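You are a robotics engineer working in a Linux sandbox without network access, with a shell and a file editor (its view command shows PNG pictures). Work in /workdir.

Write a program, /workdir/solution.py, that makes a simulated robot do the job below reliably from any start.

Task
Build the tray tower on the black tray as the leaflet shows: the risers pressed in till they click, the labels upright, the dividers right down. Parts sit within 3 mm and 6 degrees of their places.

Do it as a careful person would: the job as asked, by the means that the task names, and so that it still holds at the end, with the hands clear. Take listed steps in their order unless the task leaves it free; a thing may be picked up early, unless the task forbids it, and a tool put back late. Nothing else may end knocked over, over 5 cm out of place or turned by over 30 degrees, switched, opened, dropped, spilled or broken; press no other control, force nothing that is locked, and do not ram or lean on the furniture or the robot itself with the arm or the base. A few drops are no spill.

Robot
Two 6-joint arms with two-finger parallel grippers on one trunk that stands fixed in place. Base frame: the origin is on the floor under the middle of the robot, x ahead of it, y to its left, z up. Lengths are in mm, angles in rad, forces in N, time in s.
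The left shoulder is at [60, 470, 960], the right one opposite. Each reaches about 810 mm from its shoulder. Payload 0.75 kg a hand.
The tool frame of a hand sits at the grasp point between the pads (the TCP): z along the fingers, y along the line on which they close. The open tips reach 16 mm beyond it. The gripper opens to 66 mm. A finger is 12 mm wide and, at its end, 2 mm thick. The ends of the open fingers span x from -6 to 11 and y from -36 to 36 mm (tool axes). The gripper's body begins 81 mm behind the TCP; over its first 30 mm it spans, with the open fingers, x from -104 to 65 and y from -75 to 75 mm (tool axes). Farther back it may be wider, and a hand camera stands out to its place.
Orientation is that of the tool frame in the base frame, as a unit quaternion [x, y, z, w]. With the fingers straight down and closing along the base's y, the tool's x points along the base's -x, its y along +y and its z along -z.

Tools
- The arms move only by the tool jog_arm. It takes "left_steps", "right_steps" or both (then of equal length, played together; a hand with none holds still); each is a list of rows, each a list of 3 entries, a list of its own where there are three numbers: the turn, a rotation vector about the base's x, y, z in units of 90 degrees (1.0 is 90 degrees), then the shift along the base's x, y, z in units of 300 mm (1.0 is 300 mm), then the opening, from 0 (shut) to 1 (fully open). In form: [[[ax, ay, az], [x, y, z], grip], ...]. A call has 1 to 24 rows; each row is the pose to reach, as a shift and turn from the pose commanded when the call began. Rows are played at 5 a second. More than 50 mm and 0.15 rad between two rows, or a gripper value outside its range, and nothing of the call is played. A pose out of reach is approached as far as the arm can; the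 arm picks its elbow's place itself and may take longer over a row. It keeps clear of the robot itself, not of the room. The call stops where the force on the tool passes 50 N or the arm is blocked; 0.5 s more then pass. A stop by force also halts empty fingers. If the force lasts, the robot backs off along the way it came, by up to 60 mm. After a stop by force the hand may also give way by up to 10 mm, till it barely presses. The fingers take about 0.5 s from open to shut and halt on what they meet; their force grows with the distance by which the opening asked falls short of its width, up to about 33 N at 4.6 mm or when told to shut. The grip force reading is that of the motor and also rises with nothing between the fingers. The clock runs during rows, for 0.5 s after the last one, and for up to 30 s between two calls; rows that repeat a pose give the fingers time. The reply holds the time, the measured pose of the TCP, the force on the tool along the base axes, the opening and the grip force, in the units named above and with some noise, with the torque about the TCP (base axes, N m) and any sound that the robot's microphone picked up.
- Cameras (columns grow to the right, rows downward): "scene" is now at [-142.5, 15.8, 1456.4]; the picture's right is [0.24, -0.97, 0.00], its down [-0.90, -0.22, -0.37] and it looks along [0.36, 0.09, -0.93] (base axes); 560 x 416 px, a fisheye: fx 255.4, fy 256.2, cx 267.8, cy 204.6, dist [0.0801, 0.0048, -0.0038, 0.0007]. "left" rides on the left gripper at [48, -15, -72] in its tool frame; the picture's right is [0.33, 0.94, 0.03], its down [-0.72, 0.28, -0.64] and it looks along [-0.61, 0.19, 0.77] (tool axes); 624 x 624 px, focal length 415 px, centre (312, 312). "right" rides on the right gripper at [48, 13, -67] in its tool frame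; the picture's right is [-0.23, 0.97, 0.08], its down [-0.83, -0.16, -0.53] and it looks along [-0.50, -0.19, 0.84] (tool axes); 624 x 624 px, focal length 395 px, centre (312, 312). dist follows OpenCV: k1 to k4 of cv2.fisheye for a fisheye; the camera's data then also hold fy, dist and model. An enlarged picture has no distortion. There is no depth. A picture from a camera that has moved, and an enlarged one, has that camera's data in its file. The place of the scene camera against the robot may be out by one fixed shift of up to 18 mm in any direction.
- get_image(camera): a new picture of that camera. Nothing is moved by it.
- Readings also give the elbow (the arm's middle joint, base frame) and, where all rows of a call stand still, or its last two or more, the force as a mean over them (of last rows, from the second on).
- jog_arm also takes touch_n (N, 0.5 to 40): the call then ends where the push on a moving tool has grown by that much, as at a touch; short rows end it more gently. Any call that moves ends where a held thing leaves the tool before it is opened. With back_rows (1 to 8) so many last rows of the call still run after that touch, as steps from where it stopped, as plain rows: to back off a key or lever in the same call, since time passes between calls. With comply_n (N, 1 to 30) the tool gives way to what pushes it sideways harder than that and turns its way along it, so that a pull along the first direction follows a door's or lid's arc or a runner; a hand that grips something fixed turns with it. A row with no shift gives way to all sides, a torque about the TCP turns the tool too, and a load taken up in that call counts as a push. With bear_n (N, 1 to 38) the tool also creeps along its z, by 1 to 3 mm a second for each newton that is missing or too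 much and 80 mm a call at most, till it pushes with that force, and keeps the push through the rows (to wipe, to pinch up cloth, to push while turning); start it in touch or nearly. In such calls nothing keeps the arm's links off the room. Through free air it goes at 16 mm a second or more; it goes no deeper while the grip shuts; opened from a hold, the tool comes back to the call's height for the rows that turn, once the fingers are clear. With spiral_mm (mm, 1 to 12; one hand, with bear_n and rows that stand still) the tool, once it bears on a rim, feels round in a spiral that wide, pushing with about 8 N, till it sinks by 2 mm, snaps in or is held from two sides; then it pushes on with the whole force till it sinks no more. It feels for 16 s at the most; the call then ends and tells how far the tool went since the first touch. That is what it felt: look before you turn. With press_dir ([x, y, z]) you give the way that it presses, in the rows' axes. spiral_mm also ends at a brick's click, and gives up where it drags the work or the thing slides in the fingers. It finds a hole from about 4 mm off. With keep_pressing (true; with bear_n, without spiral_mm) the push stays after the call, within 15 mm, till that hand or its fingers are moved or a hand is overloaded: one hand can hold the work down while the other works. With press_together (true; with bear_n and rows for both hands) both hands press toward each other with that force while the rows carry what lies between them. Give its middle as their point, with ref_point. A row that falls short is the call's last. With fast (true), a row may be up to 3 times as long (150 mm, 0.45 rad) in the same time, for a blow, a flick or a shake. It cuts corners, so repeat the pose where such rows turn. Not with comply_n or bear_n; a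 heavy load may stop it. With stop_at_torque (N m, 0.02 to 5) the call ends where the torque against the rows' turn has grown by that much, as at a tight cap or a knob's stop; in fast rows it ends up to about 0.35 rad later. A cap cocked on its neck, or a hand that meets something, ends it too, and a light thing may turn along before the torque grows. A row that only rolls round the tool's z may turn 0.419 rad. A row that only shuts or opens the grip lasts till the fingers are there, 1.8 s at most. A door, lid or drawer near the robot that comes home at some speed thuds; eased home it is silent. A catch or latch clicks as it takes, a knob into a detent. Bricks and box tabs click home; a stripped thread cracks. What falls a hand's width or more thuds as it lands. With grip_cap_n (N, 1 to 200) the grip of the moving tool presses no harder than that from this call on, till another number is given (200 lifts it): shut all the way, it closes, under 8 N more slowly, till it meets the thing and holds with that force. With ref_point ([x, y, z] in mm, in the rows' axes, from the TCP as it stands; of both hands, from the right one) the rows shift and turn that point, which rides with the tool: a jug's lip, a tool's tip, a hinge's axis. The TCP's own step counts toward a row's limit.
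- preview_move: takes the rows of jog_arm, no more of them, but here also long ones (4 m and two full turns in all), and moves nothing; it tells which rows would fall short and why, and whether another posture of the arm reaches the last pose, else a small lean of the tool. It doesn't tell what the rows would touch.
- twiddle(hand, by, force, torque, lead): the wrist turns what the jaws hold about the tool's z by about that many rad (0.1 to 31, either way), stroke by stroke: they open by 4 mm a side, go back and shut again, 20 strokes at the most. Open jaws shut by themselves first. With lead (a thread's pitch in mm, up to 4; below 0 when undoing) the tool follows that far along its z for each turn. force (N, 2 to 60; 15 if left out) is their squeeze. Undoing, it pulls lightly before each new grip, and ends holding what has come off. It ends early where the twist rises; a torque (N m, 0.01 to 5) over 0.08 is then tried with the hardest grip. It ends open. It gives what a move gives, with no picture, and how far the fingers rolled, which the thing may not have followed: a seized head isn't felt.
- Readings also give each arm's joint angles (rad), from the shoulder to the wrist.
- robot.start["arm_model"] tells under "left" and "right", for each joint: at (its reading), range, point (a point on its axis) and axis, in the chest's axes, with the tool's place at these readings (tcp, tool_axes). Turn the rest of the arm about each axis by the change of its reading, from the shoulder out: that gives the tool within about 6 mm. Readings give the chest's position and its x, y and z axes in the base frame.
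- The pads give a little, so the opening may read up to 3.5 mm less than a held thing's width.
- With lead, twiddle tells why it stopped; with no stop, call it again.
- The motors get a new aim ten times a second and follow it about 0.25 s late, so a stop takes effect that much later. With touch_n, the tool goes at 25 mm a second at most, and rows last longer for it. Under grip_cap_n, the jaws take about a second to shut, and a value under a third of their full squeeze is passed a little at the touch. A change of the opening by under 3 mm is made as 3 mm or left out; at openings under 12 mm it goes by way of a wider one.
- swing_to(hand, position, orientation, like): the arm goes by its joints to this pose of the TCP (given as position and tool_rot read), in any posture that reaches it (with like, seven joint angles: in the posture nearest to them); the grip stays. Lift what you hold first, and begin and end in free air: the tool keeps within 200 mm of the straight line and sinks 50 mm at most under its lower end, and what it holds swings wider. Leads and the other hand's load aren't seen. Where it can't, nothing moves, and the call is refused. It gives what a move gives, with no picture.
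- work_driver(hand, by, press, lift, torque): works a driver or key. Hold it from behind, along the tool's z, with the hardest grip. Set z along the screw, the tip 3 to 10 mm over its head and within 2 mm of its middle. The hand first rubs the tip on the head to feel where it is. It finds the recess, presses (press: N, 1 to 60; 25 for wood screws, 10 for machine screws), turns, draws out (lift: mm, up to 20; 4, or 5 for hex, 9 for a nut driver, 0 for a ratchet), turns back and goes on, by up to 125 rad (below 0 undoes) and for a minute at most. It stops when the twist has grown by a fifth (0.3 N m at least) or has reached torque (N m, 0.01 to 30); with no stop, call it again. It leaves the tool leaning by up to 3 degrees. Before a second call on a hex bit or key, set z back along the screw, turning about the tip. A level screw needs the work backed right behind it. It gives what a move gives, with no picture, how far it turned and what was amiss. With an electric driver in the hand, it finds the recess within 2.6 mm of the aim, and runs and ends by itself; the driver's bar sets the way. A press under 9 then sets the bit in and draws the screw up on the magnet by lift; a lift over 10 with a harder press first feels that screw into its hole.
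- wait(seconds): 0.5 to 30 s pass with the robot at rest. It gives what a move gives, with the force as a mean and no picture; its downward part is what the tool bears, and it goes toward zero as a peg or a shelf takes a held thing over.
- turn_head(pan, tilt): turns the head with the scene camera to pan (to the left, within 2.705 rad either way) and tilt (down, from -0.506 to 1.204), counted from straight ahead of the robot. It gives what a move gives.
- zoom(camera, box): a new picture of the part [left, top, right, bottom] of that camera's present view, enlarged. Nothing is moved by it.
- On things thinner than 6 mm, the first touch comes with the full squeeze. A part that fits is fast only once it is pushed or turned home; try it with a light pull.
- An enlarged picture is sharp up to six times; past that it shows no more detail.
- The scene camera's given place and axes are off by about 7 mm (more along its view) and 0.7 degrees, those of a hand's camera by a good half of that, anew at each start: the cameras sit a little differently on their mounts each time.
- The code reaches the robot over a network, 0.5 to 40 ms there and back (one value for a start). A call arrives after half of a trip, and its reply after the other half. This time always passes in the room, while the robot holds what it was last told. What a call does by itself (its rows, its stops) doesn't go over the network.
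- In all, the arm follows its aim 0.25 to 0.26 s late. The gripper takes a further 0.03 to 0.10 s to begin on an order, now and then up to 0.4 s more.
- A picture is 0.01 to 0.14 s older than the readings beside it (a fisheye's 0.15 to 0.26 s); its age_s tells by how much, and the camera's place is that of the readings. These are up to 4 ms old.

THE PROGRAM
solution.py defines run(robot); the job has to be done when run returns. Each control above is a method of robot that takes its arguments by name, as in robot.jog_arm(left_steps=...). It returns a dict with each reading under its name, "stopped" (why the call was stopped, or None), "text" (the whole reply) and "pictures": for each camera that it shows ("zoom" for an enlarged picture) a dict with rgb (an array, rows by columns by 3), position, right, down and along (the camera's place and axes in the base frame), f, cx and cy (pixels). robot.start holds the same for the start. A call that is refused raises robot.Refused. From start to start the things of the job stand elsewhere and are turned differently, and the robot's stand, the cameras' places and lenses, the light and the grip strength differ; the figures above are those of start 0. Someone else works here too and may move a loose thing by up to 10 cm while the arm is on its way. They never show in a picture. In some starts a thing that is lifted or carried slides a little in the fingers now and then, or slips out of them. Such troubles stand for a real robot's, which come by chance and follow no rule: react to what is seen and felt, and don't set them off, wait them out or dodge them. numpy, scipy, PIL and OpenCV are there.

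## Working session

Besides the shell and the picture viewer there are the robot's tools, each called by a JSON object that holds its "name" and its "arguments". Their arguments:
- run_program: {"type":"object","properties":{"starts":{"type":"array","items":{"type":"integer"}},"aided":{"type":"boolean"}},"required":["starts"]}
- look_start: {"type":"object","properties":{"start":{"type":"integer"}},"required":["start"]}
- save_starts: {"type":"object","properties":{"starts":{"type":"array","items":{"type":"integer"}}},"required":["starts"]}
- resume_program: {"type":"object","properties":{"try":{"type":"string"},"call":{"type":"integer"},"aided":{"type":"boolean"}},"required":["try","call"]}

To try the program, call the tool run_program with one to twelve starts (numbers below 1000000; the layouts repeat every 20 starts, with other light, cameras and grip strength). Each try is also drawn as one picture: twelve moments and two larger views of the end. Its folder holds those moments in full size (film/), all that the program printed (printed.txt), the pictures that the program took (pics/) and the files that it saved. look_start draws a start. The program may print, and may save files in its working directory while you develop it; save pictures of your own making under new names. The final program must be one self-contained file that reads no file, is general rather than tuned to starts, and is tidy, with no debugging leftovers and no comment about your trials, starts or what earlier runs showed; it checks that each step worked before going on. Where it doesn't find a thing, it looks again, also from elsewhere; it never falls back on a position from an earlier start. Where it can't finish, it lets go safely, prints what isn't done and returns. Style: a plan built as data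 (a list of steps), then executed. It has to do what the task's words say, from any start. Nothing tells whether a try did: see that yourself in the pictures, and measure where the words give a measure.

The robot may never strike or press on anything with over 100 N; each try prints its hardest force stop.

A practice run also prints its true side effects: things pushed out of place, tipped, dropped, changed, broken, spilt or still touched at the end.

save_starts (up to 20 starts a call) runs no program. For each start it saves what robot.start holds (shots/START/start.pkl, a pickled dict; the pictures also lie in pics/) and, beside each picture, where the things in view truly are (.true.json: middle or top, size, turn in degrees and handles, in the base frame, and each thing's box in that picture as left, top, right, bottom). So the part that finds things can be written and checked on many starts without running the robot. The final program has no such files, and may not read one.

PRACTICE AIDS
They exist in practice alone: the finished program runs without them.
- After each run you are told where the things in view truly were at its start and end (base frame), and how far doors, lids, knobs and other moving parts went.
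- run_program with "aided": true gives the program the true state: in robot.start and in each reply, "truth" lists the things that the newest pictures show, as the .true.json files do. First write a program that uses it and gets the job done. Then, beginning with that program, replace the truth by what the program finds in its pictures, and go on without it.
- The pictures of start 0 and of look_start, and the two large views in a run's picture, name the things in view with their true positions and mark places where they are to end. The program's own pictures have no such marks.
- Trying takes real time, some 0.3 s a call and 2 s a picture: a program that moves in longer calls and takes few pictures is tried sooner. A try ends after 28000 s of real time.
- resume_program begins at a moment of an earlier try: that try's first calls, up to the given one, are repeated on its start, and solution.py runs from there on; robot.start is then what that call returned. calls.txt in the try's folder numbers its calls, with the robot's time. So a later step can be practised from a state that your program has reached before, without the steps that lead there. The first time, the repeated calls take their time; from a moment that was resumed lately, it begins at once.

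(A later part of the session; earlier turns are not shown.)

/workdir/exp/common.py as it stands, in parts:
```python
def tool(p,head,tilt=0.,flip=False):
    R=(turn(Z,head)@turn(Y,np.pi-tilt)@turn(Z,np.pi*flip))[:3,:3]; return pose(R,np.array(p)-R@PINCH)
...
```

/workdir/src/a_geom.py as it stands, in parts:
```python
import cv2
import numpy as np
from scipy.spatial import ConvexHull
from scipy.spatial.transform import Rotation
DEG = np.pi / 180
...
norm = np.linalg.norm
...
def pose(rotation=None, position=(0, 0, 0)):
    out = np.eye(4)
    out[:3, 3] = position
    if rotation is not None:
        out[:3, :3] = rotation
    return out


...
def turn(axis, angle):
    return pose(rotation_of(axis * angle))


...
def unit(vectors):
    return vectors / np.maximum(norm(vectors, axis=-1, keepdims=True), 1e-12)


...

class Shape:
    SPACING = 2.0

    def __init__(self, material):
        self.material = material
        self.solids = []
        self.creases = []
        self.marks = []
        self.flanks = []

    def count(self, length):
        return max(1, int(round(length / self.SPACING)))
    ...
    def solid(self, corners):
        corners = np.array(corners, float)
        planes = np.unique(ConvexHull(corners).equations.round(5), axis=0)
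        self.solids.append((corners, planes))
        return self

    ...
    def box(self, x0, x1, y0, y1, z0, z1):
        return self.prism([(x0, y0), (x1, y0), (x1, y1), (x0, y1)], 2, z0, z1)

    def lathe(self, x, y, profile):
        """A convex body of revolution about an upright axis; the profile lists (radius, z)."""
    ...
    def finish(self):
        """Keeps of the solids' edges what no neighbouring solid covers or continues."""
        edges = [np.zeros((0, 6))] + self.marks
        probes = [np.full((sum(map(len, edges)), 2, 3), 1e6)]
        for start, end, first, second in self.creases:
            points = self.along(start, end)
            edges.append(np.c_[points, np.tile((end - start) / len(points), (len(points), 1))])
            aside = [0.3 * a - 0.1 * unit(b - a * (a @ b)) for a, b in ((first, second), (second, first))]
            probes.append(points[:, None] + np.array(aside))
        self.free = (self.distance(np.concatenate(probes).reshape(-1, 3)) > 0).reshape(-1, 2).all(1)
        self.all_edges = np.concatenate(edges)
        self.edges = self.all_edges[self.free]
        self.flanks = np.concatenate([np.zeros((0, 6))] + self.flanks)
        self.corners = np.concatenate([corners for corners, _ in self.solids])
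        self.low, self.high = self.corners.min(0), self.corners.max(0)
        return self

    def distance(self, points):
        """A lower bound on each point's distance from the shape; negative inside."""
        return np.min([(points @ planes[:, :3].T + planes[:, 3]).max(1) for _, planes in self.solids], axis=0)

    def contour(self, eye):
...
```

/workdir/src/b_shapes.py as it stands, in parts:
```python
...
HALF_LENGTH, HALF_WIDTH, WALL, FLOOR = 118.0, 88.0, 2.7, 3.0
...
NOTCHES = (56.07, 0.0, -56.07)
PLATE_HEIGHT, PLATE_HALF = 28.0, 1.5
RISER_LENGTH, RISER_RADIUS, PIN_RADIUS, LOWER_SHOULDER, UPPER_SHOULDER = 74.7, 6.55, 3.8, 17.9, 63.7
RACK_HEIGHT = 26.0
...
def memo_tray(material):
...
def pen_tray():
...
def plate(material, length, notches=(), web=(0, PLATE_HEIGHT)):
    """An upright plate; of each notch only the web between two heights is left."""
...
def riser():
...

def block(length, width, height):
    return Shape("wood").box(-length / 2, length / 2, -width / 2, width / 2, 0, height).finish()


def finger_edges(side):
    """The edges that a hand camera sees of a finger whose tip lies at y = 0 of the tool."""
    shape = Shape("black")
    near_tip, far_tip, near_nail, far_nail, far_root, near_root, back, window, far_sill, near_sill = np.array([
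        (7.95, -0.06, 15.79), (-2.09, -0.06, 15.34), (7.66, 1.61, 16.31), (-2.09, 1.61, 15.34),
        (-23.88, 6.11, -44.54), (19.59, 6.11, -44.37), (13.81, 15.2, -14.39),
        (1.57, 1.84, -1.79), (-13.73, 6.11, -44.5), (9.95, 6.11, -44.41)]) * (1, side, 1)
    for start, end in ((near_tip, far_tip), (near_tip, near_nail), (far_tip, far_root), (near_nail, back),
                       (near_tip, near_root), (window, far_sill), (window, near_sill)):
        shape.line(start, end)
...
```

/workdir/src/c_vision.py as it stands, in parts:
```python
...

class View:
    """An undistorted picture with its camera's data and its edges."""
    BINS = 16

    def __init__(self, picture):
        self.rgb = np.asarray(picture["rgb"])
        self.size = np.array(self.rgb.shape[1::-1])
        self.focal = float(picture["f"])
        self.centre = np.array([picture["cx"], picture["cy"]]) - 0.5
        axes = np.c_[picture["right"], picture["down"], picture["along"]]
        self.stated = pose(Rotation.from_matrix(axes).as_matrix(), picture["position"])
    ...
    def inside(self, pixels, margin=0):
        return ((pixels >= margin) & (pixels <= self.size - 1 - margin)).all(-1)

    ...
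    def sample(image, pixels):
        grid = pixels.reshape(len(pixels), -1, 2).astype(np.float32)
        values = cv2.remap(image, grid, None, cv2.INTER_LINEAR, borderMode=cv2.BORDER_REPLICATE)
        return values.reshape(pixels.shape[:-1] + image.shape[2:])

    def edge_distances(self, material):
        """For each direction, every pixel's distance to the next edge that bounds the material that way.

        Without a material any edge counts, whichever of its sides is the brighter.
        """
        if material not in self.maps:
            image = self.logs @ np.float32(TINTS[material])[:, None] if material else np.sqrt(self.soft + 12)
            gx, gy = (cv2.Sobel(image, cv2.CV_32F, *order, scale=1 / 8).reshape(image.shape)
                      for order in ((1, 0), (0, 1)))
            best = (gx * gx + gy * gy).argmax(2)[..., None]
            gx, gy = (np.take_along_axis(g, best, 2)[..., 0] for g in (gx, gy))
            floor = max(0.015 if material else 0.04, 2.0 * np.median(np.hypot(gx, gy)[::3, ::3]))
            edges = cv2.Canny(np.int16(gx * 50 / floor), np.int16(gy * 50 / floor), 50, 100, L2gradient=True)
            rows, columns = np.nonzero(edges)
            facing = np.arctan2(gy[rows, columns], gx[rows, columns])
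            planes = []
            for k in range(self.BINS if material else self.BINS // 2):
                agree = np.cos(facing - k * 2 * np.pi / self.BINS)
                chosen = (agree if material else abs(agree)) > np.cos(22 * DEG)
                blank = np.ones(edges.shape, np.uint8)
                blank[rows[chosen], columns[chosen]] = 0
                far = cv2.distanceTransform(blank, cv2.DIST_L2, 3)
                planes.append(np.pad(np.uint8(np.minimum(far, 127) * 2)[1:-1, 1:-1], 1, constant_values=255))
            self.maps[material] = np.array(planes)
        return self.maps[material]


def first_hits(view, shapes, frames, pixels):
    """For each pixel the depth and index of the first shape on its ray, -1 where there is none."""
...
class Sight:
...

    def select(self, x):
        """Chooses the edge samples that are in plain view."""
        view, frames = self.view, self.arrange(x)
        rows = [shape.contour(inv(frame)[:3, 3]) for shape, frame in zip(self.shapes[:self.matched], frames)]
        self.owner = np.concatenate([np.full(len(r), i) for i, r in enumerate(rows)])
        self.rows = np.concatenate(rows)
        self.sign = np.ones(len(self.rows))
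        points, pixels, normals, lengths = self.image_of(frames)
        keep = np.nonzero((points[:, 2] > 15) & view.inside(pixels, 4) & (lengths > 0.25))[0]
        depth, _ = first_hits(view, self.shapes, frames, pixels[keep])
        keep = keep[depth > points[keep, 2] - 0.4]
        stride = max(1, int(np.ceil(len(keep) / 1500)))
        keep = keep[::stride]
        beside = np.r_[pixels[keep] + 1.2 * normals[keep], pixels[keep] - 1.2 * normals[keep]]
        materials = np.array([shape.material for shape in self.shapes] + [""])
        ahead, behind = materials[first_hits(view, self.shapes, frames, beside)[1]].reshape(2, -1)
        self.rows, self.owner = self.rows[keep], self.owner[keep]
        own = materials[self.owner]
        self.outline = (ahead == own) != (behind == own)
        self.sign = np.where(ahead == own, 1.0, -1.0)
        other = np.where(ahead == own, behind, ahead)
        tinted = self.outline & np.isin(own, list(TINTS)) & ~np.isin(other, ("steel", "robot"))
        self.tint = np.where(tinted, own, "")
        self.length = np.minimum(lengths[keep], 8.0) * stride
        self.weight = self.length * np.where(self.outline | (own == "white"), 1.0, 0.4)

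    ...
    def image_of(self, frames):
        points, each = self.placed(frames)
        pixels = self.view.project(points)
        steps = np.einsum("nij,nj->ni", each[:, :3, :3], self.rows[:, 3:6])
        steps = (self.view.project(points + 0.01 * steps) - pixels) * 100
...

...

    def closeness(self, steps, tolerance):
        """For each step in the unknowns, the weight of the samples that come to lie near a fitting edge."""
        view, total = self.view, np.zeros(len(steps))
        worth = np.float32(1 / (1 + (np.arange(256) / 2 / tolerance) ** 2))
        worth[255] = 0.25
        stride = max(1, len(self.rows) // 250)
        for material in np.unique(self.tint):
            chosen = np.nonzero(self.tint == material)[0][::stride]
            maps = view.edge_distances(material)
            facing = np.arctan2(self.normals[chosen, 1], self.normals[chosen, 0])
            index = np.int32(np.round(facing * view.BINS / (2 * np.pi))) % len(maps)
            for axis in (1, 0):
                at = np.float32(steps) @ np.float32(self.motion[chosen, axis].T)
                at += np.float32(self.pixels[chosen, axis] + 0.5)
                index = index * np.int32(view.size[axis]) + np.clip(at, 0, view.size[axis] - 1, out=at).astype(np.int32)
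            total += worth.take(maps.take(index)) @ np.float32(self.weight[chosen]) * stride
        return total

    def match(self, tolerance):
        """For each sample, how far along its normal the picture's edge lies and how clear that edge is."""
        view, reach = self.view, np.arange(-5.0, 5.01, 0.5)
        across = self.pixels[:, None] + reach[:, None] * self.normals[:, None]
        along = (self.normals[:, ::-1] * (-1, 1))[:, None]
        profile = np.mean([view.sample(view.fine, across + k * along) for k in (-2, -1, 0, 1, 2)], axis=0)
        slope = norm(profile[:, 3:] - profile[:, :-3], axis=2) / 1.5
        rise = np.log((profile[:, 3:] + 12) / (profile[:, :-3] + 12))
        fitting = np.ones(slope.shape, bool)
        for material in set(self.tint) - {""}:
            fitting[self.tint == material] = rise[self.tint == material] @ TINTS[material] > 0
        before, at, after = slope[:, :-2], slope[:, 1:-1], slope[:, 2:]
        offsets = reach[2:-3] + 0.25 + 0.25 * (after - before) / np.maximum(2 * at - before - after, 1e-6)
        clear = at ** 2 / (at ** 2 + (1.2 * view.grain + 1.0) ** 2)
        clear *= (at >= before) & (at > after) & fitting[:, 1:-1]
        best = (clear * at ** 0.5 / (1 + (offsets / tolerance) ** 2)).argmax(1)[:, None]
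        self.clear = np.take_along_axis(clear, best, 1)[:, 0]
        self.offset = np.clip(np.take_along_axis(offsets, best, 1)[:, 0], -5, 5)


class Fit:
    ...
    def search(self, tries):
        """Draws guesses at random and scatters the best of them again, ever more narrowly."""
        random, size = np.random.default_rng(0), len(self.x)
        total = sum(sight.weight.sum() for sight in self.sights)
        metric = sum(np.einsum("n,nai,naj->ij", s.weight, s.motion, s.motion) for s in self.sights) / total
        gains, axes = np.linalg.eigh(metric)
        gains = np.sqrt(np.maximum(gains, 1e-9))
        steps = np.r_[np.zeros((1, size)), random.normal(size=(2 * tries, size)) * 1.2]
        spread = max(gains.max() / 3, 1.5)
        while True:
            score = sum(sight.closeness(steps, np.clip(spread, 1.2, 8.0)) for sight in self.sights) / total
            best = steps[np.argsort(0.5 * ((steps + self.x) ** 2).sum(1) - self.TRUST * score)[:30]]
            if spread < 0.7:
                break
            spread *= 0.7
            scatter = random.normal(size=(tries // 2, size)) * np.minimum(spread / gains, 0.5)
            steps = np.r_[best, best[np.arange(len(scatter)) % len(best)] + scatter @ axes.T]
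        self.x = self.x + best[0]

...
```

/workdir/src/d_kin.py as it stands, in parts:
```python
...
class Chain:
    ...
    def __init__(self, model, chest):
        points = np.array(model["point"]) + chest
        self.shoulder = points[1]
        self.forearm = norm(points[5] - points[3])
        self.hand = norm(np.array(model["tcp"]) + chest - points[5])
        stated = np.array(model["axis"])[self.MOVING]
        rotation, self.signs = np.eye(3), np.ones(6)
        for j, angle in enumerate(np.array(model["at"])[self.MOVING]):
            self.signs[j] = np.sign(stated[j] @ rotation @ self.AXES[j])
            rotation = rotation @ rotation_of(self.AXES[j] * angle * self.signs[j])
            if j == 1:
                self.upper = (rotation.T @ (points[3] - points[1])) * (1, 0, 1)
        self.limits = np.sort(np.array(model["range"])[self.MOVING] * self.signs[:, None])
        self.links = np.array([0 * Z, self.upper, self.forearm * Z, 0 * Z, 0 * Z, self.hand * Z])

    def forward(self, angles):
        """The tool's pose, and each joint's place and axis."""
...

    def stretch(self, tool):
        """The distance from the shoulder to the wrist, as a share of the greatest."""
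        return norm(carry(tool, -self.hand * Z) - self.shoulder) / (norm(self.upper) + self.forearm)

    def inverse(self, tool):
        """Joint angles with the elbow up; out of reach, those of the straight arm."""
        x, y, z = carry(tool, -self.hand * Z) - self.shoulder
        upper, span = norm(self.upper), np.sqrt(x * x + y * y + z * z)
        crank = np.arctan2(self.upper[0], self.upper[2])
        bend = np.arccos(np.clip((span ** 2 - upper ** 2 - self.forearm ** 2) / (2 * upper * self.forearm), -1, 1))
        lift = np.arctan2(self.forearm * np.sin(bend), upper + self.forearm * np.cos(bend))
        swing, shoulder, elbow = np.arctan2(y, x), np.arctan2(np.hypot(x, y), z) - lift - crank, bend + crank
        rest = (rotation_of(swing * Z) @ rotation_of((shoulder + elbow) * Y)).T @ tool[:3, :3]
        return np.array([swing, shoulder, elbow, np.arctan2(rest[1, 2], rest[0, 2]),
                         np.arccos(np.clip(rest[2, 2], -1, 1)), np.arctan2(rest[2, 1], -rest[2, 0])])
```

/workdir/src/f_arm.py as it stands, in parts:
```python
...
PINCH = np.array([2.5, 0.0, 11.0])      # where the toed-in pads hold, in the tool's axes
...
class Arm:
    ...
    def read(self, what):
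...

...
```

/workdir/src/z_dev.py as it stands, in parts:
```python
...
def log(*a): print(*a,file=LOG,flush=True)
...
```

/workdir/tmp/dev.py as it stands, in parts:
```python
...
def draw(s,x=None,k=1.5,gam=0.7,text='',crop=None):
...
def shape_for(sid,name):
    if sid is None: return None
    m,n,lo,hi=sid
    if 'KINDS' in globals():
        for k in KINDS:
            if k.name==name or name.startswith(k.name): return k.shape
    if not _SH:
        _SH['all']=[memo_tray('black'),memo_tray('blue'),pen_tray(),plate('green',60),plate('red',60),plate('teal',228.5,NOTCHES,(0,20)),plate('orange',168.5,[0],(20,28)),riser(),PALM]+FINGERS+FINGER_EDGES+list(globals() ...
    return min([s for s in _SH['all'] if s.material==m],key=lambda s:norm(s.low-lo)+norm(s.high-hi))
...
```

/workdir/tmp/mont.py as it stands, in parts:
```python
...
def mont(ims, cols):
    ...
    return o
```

```bash
cd /workdir/tmp && export OMP_NUM_THREADS=1 OPENBLAS_NUM_THREADS=1 && python - <<'E'
s=open('t9.py').read()
s=s.replace("    tb=Node","    if len(tr)<16 or 'riser' not in tr[9]['name'] or 'riser' in tr[8]['name']: print(n,[t['name'][:7] for t in tr]); continue\n    tb=Node").replace("v=sh[0]\n","v=sh[0]\n        if n in(1,4,2) and t.name in('green','teal','orange'): IM.append(draw(k.fit.sights[0],k=3 if t.name=='green' else 1.5,crop=460))\n").replace("S={}","S={};IM=[]")
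s+="cv2.imwrite('a.png',mont(IM,3))"
open('t9.py','w').write(s)
E
python t9.py | tail -21
```

```text
6 [105. 103.  84.] [0.93 0.92 0.85 0.67 0.63 0.74 0.73 0.54 0.95]
7 ['memo tr', 'memo tr', 'pen tra', 'label p', 'label p', 'long di', 'short d', 'short d', 'short d', 'tray ri', 'tray ri']
9 [117. 103.  87.] [0.93 0.91 0.83 0.61 0.59 0.77 0.92 0.95 0.95]
10 [100.  95.  88.] [0.94 0.9  0.88 0.19 0.42 0.8  0.76 0.98 0.95]
11 [104. 101.  92.] [0.92 0.88 0.87 0.31 0.37 0.92 0.71 0.87 0.86]
12 [135. 131. 110.] [0.93 0.92 0.86 0.63 0.62 0.76 0.74 0.91 0.98]
13 [167. 155. 147.] [0.94 0.94 0.93 0.43 0.53 0.77 0.8  0.66 0.97]
14 [124. 110.  96.] [0.92 0.96 0.86 0.63 0.65 0.75 0.69 0.96 0.96]
15 [111. 117. 109.] [0.85 0.96 0.87 0.69 0.61 0.79 0.73 0.72 0.96]
16 [132. 134. 133.] [0.89 0.85 0.86 0.29 0.26 0.91 0.9  0.76 0.09]
18 [111. 106. 109.] [0.88 0.97 0.88 0.61 0.7  0.8  0.72 0.91 0.97]
19 [115. 116. 115.] [0.87 0.97 0.84 0.17 0.18 0.79 0.71 0.91 0.96]
black med [-1.17 -0.05  0.07] min [-1.4  -0.1   0.05] max [-1.04 -0.04  0.11] p15 [-1.8  -0.09  0.04] p85 [-1.08 -0.03  0.11]
blue med [-0.83 -0.53  0.62] min [-0.98 -0.71  0.47] max [-0.66 -0.35  0.76] p15 [-1.31 -0.75  0.6 ] p85 [-0.68 -0.46  0.75]
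white med [ 0.01 -0.01 -0.  ] min [-0.2  -0.05 -0.05] max [0.16 0.02 0.03] p15 [-0.25 -0.02 -0.01] p85 [0.18 0.   0.  ]
green med [-0.97 -0.4  -0.4 ] min [-1.37 -0.75 -0.64] max [-0.5   1.04  0.07] p15 [-1.19 -0.57 -0.46] p85 [-0.58  0.04 -0.2 ]
red med [-1.12  0.78 -0.37] min [-1.47 -0.68 -0.71] max [-0.55  1.09  0.06] p15 [-1.37  0.23 -0.54] p85 [-0.52  0.96 -0.11]
teal med [-0.96 -0.49  0.02] min [-1.23 -0.82 -0.15] max [-0.55 -0.28  0.15] p15 [-1.21 -0.69 -0.06] p85 [-0.79 -0.34  0.04]
orange med [-1.26  0.56 -0.74] min [-1.58  0.45 -1.38] max [-0.82  0.8  -0.37] p15 [-1.47  0.38 -0.83] p85 [-0.96  0.6  -0.42]
steel med [-0.46  0.03 -0.01] min [-0.67 -0.03 -0.14] max [-0.16  0.15  0.06] p15 [-0.6  -0.04 -0.17] p85 [-0.35  0.12  0.05]
wood med [-0.59  0.19 -0.31] min [-0.79  0.01 -0.47] max [ 0.07  0.26 -0.  ] p15 [-0.77  0.16 -0.35] p85 [-0.47  0.21 -0.22]
```

View /workdir/tmp/a.png

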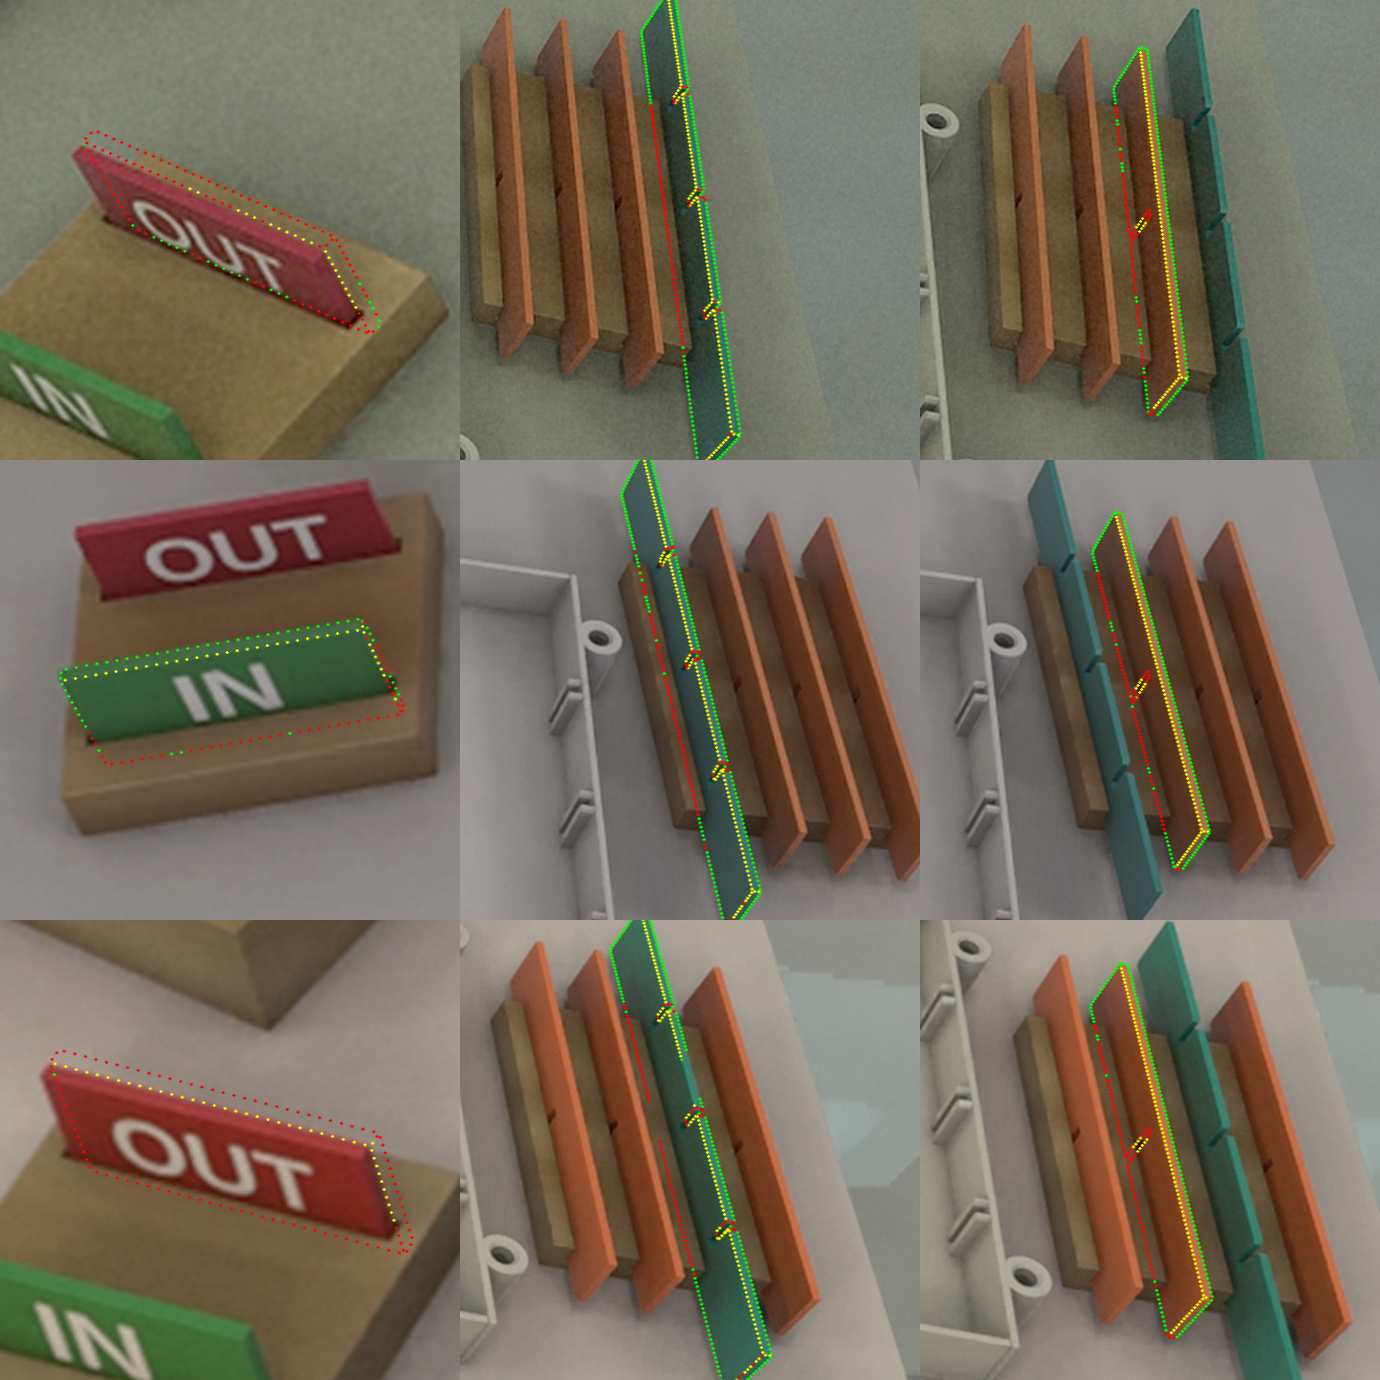

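```bash
cd /workdir
python - <<'E'
import re
def sub(f,a,b):
    s=open(f).read(); assert a in s,(f,a); open(f,'w').write(s.replace(a,b,1))
sub('src/a_geom.py','''import cv2
import numpy as np
from scipy.spatial import ConvexHull''','''from collections import namedtuple
from itertools import product

import cv2
import numpy as np
from scipy.sparse.csgraph import dijkstra
from scipy.spatial import ConvexHull''')
sub('src/a_geom.py','''        edges = [np.zeros((0, 6))] + self.marks
''','''        self.planes = np.concatenate([planes for _, planes in self.solids])
        self.counts = [len(planes) for _, planes in self.solids]
        edges = [np.zeros((0, 6))] + self.marks
''')
sub('src/a_geom.py','''        self.low, self.high = self.corners.min(0), self.corners.max(0)
        return self
''','''        self.low, self.high = self.corners.min(0), self.corners.max(0)
        self.middle, self.radius = (self.low + self.high) / 2, norm(self.high - self.low) / 2
        wires = np.concatenate(self.wires)
        self.wires = wires[np.unique(wires // 4, axis=0, return_index=True)[1]]
        return self
''')
sub('src/a_geom.py','''        """A lower bound on each point's distance from the shape; negative inside."""
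        return np.min([(points @ planes[:, :3].T + planes[:, 3]).max(1) for _, planes in self.solids], axis=0)
''','''        return distances(points, self.planes, self.counts)
''')
sub('src/a_geom.py','''class Shape:
''','''def distances(points, planes, counts):
    """A lower bound on each point's distance from solids that have so many of the planes each; negative inside."""
    heights = planes[:, :3] @ points.T + planes[:, 3:]
    return np.maximum.reduceat(heights, np.cumsum(counts) - counts).min(0)


class Shape:
''')
sub('src/a_geom.py','''        planes = np.unique(ConvexHull(corners).equations.round(5), axis=0)
        self.solids.append((corners, planes))
''','''        hull = ConvexHull(corners)
        planes = hull.equations.round(5)
        self.solids.append((corners, np.unique(planes, axis=0)))
        for face, k in np.argwhere((planes[hull.neighbors] != planes[:, None]).any(2)):
            self.wires.append(self.along(*corners[np.delete(hull.simplices[face], k)]))
''')
sub('src/a_geom.py','''        self.flanks = []
''','''        self.flanks = []
        self.wires = []
''')
sub('src/b_shapes.py','''def block(length, width, height):
    return Shape("wood").box(-length / 2, length / 2, -width / 2, width / 2, 0, height).finish()
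''','''def block(length, width, height):
    return Shape("wood").box(-length / 2, length / 2, -width / 2, width / 2, 0, height).finish()


def on_leaflet(right, up):
    """A point of the leaflet's leaning page, from its lower left corner."""
    return np.array([up * np.sin(32 * DEG), -right, up * np.cos(32 * DEG)])


def leaflet(size):
    page = size * np.array([on_leaflet(right, up) for right in (0, 417) for up in (0, 299)])
    return Shape("white").solid(np.r_[page, page[1::2] * (1, 1, 0)]).finish()
''')
open('src/b_shapes.py','a').write('''

def limb(half, start, end):
    return Shape("robot").box(-half, half, -half, half, start, end).finish()


def trunk():
    shape = Shape("robot").box(-200, 200, -620, 620, 780, 835)
    for side in (-1, 1):
        shape.lathe(60, side * 470, [(100, 835), (75, 1000)])
    return shape.finish()
''')
s=open('src/d_kin.py').read()
s=s[:s.index('    def stretch')]+'''    def inverse(self, tool):
        """Joint angles with the elbow up, for a pose or an array of them; out of reach, those of the straight arm."""
        x, y, z = np.moveaxis(tool[..., :3, 3] - self.hand * tool[..., :3, 2] - self.shoulder, -1, 0)
        upper, square = norm(self.upper), x * x + y * y + z * z
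        bend = np.arccos(np.clip((square - upper ** 2 - self.forearm ** 2) / (2 * upper * self.forearm), -1, 1))
        lift = np.arctan2(self.forearm * np.sin(bend), upper + self.forearm * np.cos(bend))
        swing, shoulder, elbow = np.arctan2(y, x), np.arctan2(np.hypot(x, y), z) - lift - self.crank, bend + self.crank
        x, y, z = np.moveaxis(tool[..., :3, :3], (-2, -1), (0, 1))
        x, y = x * np.cos(swing) + y * np.sin(swing), y * np.cos(swing) - x * np.sin(swing)
        pitch = shoulder + elbow
        x, z = x * np.cos(pitch) - z * np.sin(pitch), z * np.cos(pitch) + x * np.sin(pitch)
        return np.stack([swing, shoulder, elbow, np.arctan2(y[2], x[2]),
                         np.arccos(np.clip(z[2], -1, 1)), np.arctan2(z[1], -z[0])], -1)

    def limbs(self, angles):
        """Frames at the shoulder and the elbow, with z along the upper arm and the forearm."""
        _, points, axes = self.forward(angles)
        return [pose(np.c_[np.cross(axes[1], along), axes[1], along], point)
                for point, along in zip(points[1:3], unit(np.diff(points[1:4], axis=0)))]
'''
s=s.replace("        self.limits =","        self.crank = np.arctan2(self.upper[0], self.upper[2])\n        self.limits =")
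open('src/d_kin.py','w').write(s)

sub('src/c_vision.py','''

class View:''','''
# Bounds on a material's log brightness, log red over green and log blue over green, against the table's.
COLOURS = {
    "black": ((-3.0, -0.25, -0.12), (-0.7, 0.2, 0.3)),
    "white": ((-0.45, -0.12, -0.12), (0.6, 0.12, 0.15)),
    "steel": ((-1.3, -0.25, -0.25), (0.3, 0.25, 0.35)),
    "blue": ((-3.0, -2.0, 0.3), (0.5, -0.15, 2.0)),
    "red": ((-3.0, 0.5, -0.45), (0.5, 3.0, 0.6)),
    "green": ((-3.0, -2.0, -2.0), (0.5, -0.2, -0.1)),
    "teal": ((-3.0, -2.0, -0.35), (0.5, -0.17, 0.35)),
    "orange": ((-3.0, 0.33, -3.0), (0.5, 1.3, -0.2)),
    "wood": ((-1.5, 0.07, -0.7), (0.3, 0.38, -0.15)),
}


class View:''')
sub('src/c_vision.py','''    def edge_distances(''','''    def mask(self, material, table):
        """The pixels that may show a material, given the table's colour."""
        red, green, blue = np.moveaxis(np.log((self.soft + 4) / (table + 4)), 2, 0)
        traits = np.dstack([(red + green + blue) / 3, red - green, blue - green])
        return cv2.inRange(traits, *COLOURS[material])

    def edge_distances(''')
sub('src/c_vision.py','''    def select(self, x):
        """Chooses the edge samples that are in plain view."""''','''    def select(self, x, most=2500):
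        """Chooses the edge samples that are in plain view."""''')
sub('src/c_vision.py','''        depth, _ = first_hits(view, self.shapes, frames, pixels[keep])
        keep = keep[depth > points[keep, 2] - 0.4]
        stride = max(1, int(np.ceil(len(keep) / 1500)))
        keep = keep[::stride]
''','''        stride = 1 + len(keep) // most
        keep = keep[::stride]
        keep = keep[first_hits(view, self.shapes, frames, pixels[keep])[0] > points[keep, 2] - 0.4]
''')
s=open('src/c_vision.py').read()
a=s.index('    def closeness('); b=s.index('    def match(')
s=s[:a]+'''    def closeness(self, places, tolerance):
        """The weight of the samples that lie near a fitting edge, for each of many guesses.

        places(chosen, axis) gives a pixel coordinate for each guess and each chosen sample.
        """
        view, total = self.view, 0.0
        worth = np.float32(1 / (1 + (np.arange(256) / 2 / tolerance) ** 2))
        worth[255] = 0.25
        stride = max(1, len(self.rows) // 250)
        for material in np.unique(self.tint):
            chosen = np.nonzero(self.tint == material)[0][::stride]
            maps = view.edge_distances(material)
            facing = np.arctan2(self.normals[chosen, 1], self.normals[chosen, 0])
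            index = np.int32(np.round(facing * view.BINS / (2 * np.pi))) % len(maps)
            for axis in (1, 0):
                at = np.clip(places(chosen, axis) + 0.5, 0, int(view.size[axis]) - 1)
                index = index * np.int32(view.size[axis]) + at.astype(np.int32)
            total = total + worth.take(maps.take(index)) @ np.float32(self.weight[chosen]) * stride
        return total

    def stepped(self, steps):
        """The places of the samples after small steps in the unknowns."""
        steps, motion, pixels = np.float32(steps), np.float32(self.motion), np.float32(self.pixels)
        return lambda chosen, axis: steps @ motion[chosen, axis].T + pixels[chosen, axis]

    def shifted(self, shifts):
        """The places of the samples after shifts of any size along the camera's axes."""
        points, _, self.normals, _ = self.image_of(self.arrange(None))
        points = np.float32(points.T)[:, None] + np.float32(shifts.T)[:, :, None]
        pixels = points[:2] / points[2] * self.view.focal + np.float32(self.view.centre)[:, None, None]
        return lambda chosen, axis: pixels[axis][:, chosen]

'''+s[b:]
s=s.replace("sum(sight.closeness(steps, np.clip(spread, 1.2, 8.0)) for sight in self.sights) / total","sum(s.closeness(s.stepped(steps), np.clip(spread, 1.2, 8.0)) for s in self.sights) / total")
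open('src/c_vision.py','w').write(s)
E
sed -i "s/NOTCHES,(0,20)/NOTCHES,(0,14)/; s/\[0\],(20,28)/[0],(14,28)/" tmp/dev.py exp/common.py
cat > src/g_kit.py <<'E'


# ---------------------------------------------------------------------------
# The kinds of parts, and the ways to hold them
# ---------------------------------------------------------------------------

class Grasp:
    """Fingers on a point of a part, closing along y of the given axes and tilted from their z about it."""

    def __init__(self, point, tilt, flip, width, cost=0.0, seats=True, axes=pose(), pad=PINCH):
        self.point, self.pad, self.width, self.seats = np.array(point, float), pad, width, seats
        self.rotation = (axes @ turn(Y, np.pi - tilt * DEG) @ turn(Z, np.pi * flip))[:3, :3]
        self.cost = cost + (tilt / 80) ** 2
        self.opening = width + 13

    def frame(self, scale):
        return pose(self.rotation, self.point * scale - self.rotation @ self.pad)


def tray_grasps(offsets, width):
    return [Grasp((x, side * (HALF_WIDTH - width / 2), 13), tilt, flip, width, (tilt / 45) ** 2)
            for x, side, tilt, flip in product(offsets, (-1, 1), range(-50, 51, 10), (0, 1))]


def plate_grasps(offsets):
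    return [Grasp((x, 0, PLATE_HEIGHT - 5), tilt, flip, 2 * PLATE_HALF, abs(x) / 60)
            for x, tilt, flip in product(offsets, range(-60, 61, 10), (0, 1))]


def riser_grasps():
    return [Grasp((0, 0, z), tilt, flip, 2 * RISER_RADIUS, cost)
            for (z, cost), tilt, flip in product(((54, 0), (31, 0.4)), range(0, 71, 7), (0, 1))]


def pin_grasps():
    """On a riser's upper pin, with the fingers' lowest corner just over the shoulder."""
    return [Grasp((tilt / 8 - 5, 0, UPPER_SHOULDER + 2), tilt, flip, 2 * PIN_RADIUS, pad=corner)
            for tilt, (flip, corner) in product(range(0, 71, 7), enumerate([(8, 0, 15.8), (-2.1, 0, 15.4)]))]


class Kind:
    """A part looks the same in so many turns about z; its foot is entry over its place when it meets its seat."""

    def __init__(self, name, shape, turns, entry=0.0, stands=(0.0,), grasps=(), presses=()):
        self.name, self.shape, self.entry, self.stands = name, shape, entry, stands
        self.turns = np.array([turn(Z, 2 * np.pi * k / turns) for k in range(turns)])
        self.round = turns > 2
        self.grasps, self.presses = grasps, presses


BLACK_TRAY, BLUE_TRAY = (
    Kind(f"{colour} tray", memo_tray(colour), 1, RISER_LENGTH - UPPER_SHOULDER,
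         grasps=tray_grasps([2], WALL), presses=tray_grasps([-60, 60], WALL)) for colour in ("black", "blue"))
PEN_TRAY = Kind("pen tray", pen_tray(), 2, RISER_LENGTH - UPPER_SHOULDER,
                grasps=tray_grasps([0], WALL + 5.15), presses=tray_grasps([-28, 28], WALL))
GREEN_LABEL, RED_LABEL = (
    Kind(f"{colour} label", plate(colour, 60), 2, 14.5, (6.0,), plate_grasps([0]), plate_grasps([0]))
    for colour in ("green", "red"))
LONG_DIVIDER = Kind("long divider", plate("teal", 228.5, NOTCHES, (0, 14)), 2, PLATE_HEIGHT, (6.0, 0.0),
                    plate_grasps([-14, 14, -40, 40]), plate_grasps([-80, -28, 28, 80]))
SHORT_DIVIDER = Kind("short divider", plate("orange", 168.5, [0], (14, PLATE_HEIGHT)), 2, PLATE_HEIGHT, (6.0, 0.0),
                     plate_grasps([-16, 16, -36, 36]), plate_grasps([-55, -20, 20, 55]))
RISER = Kind("riser", riser(), 24, LOWER_SHOULDER, (7.8,), riser_grasps(), pin_grasps())
RACK = Kind("rack", block(160, 66, RACK_HEIGHT), 2)
LABEL_HOLDER = Kind("label holder", block(72, 70, 13.6), 2)
DIVIDER_HOLDER = Kind("divider holder", block(130, 92, 14.5), 2)

KIT = ([BLUE_TRAY, BLACK_TRAY, PEN_TRAY, GREEN_LABEL, RED_LABEL, LABEL_HOLDER] + [SHORT_DIVIDER] * 3
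       + [LONG_DIVIDER, DIVIDER_HOLDER, RACK] + [RISER] * 8)
E
grep -h -o "'name': '[a-z ]*\(holder\|rack\|stand\|block\)[^}]*}" -r runs/*/printed.txt data 2>/dev/null | head -5; python - <<'E'
import pickle,glob
S={}
for f in glob.glob('/workdir/runs/01[01]_*/L*.pkl'):
    tr=pickle.load(open(f,'rb'))['truth']
    for t in tr: S.setdefault((f.split('/')[3],t['name']),(t['size'],t['foot_top_z']))
for k in sorted(S): 
    if k[0]!='010_start1': print(k,S[k])
E
```

```text
('011_start1', 'label plate') ([64.0, 3.0, 30.0], [760.0, 790.0])
('011_start1', 'long divider') ([244.0, 3.0, 30.0], [760.0, 790.0])
('011_start1', 'memo tray') ([221.0, 259.0, 43.0], [754.0, 796.0])
('011_start1', 'pen tray') ([221.0, 252.0, 34.0], [753.0, 788.0])
('011_start1', 'short divider') ([180.0, 3.0, 30.0], [760.0, 790.0])
('011_start1', 'tray riser') ([14.0, 14.0, 80.0], [803.0, 883.0])
('011_start14', 'label plate') ([60.0, 3.0, 28.0], [761.0, 789.0])
('011_start14', 'long divider') ([230.0, 3.0, 28.0], [761.0, 789.0])
('011_start14', 'memo tray') ([208.0, 244.0, 40.0], [755.0, 795.0])
('011_start14', 'pen tray') ([208.0, 237.0, 32.0], [755.0, 787.0])
('011_start14', 'short divider') ([170.0, 3.0, 28.0], [761.0, 789.0])
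('011_start14', 'tray riser') ([13.0, 13.0, 75.0], [795.0, 870.0])
```

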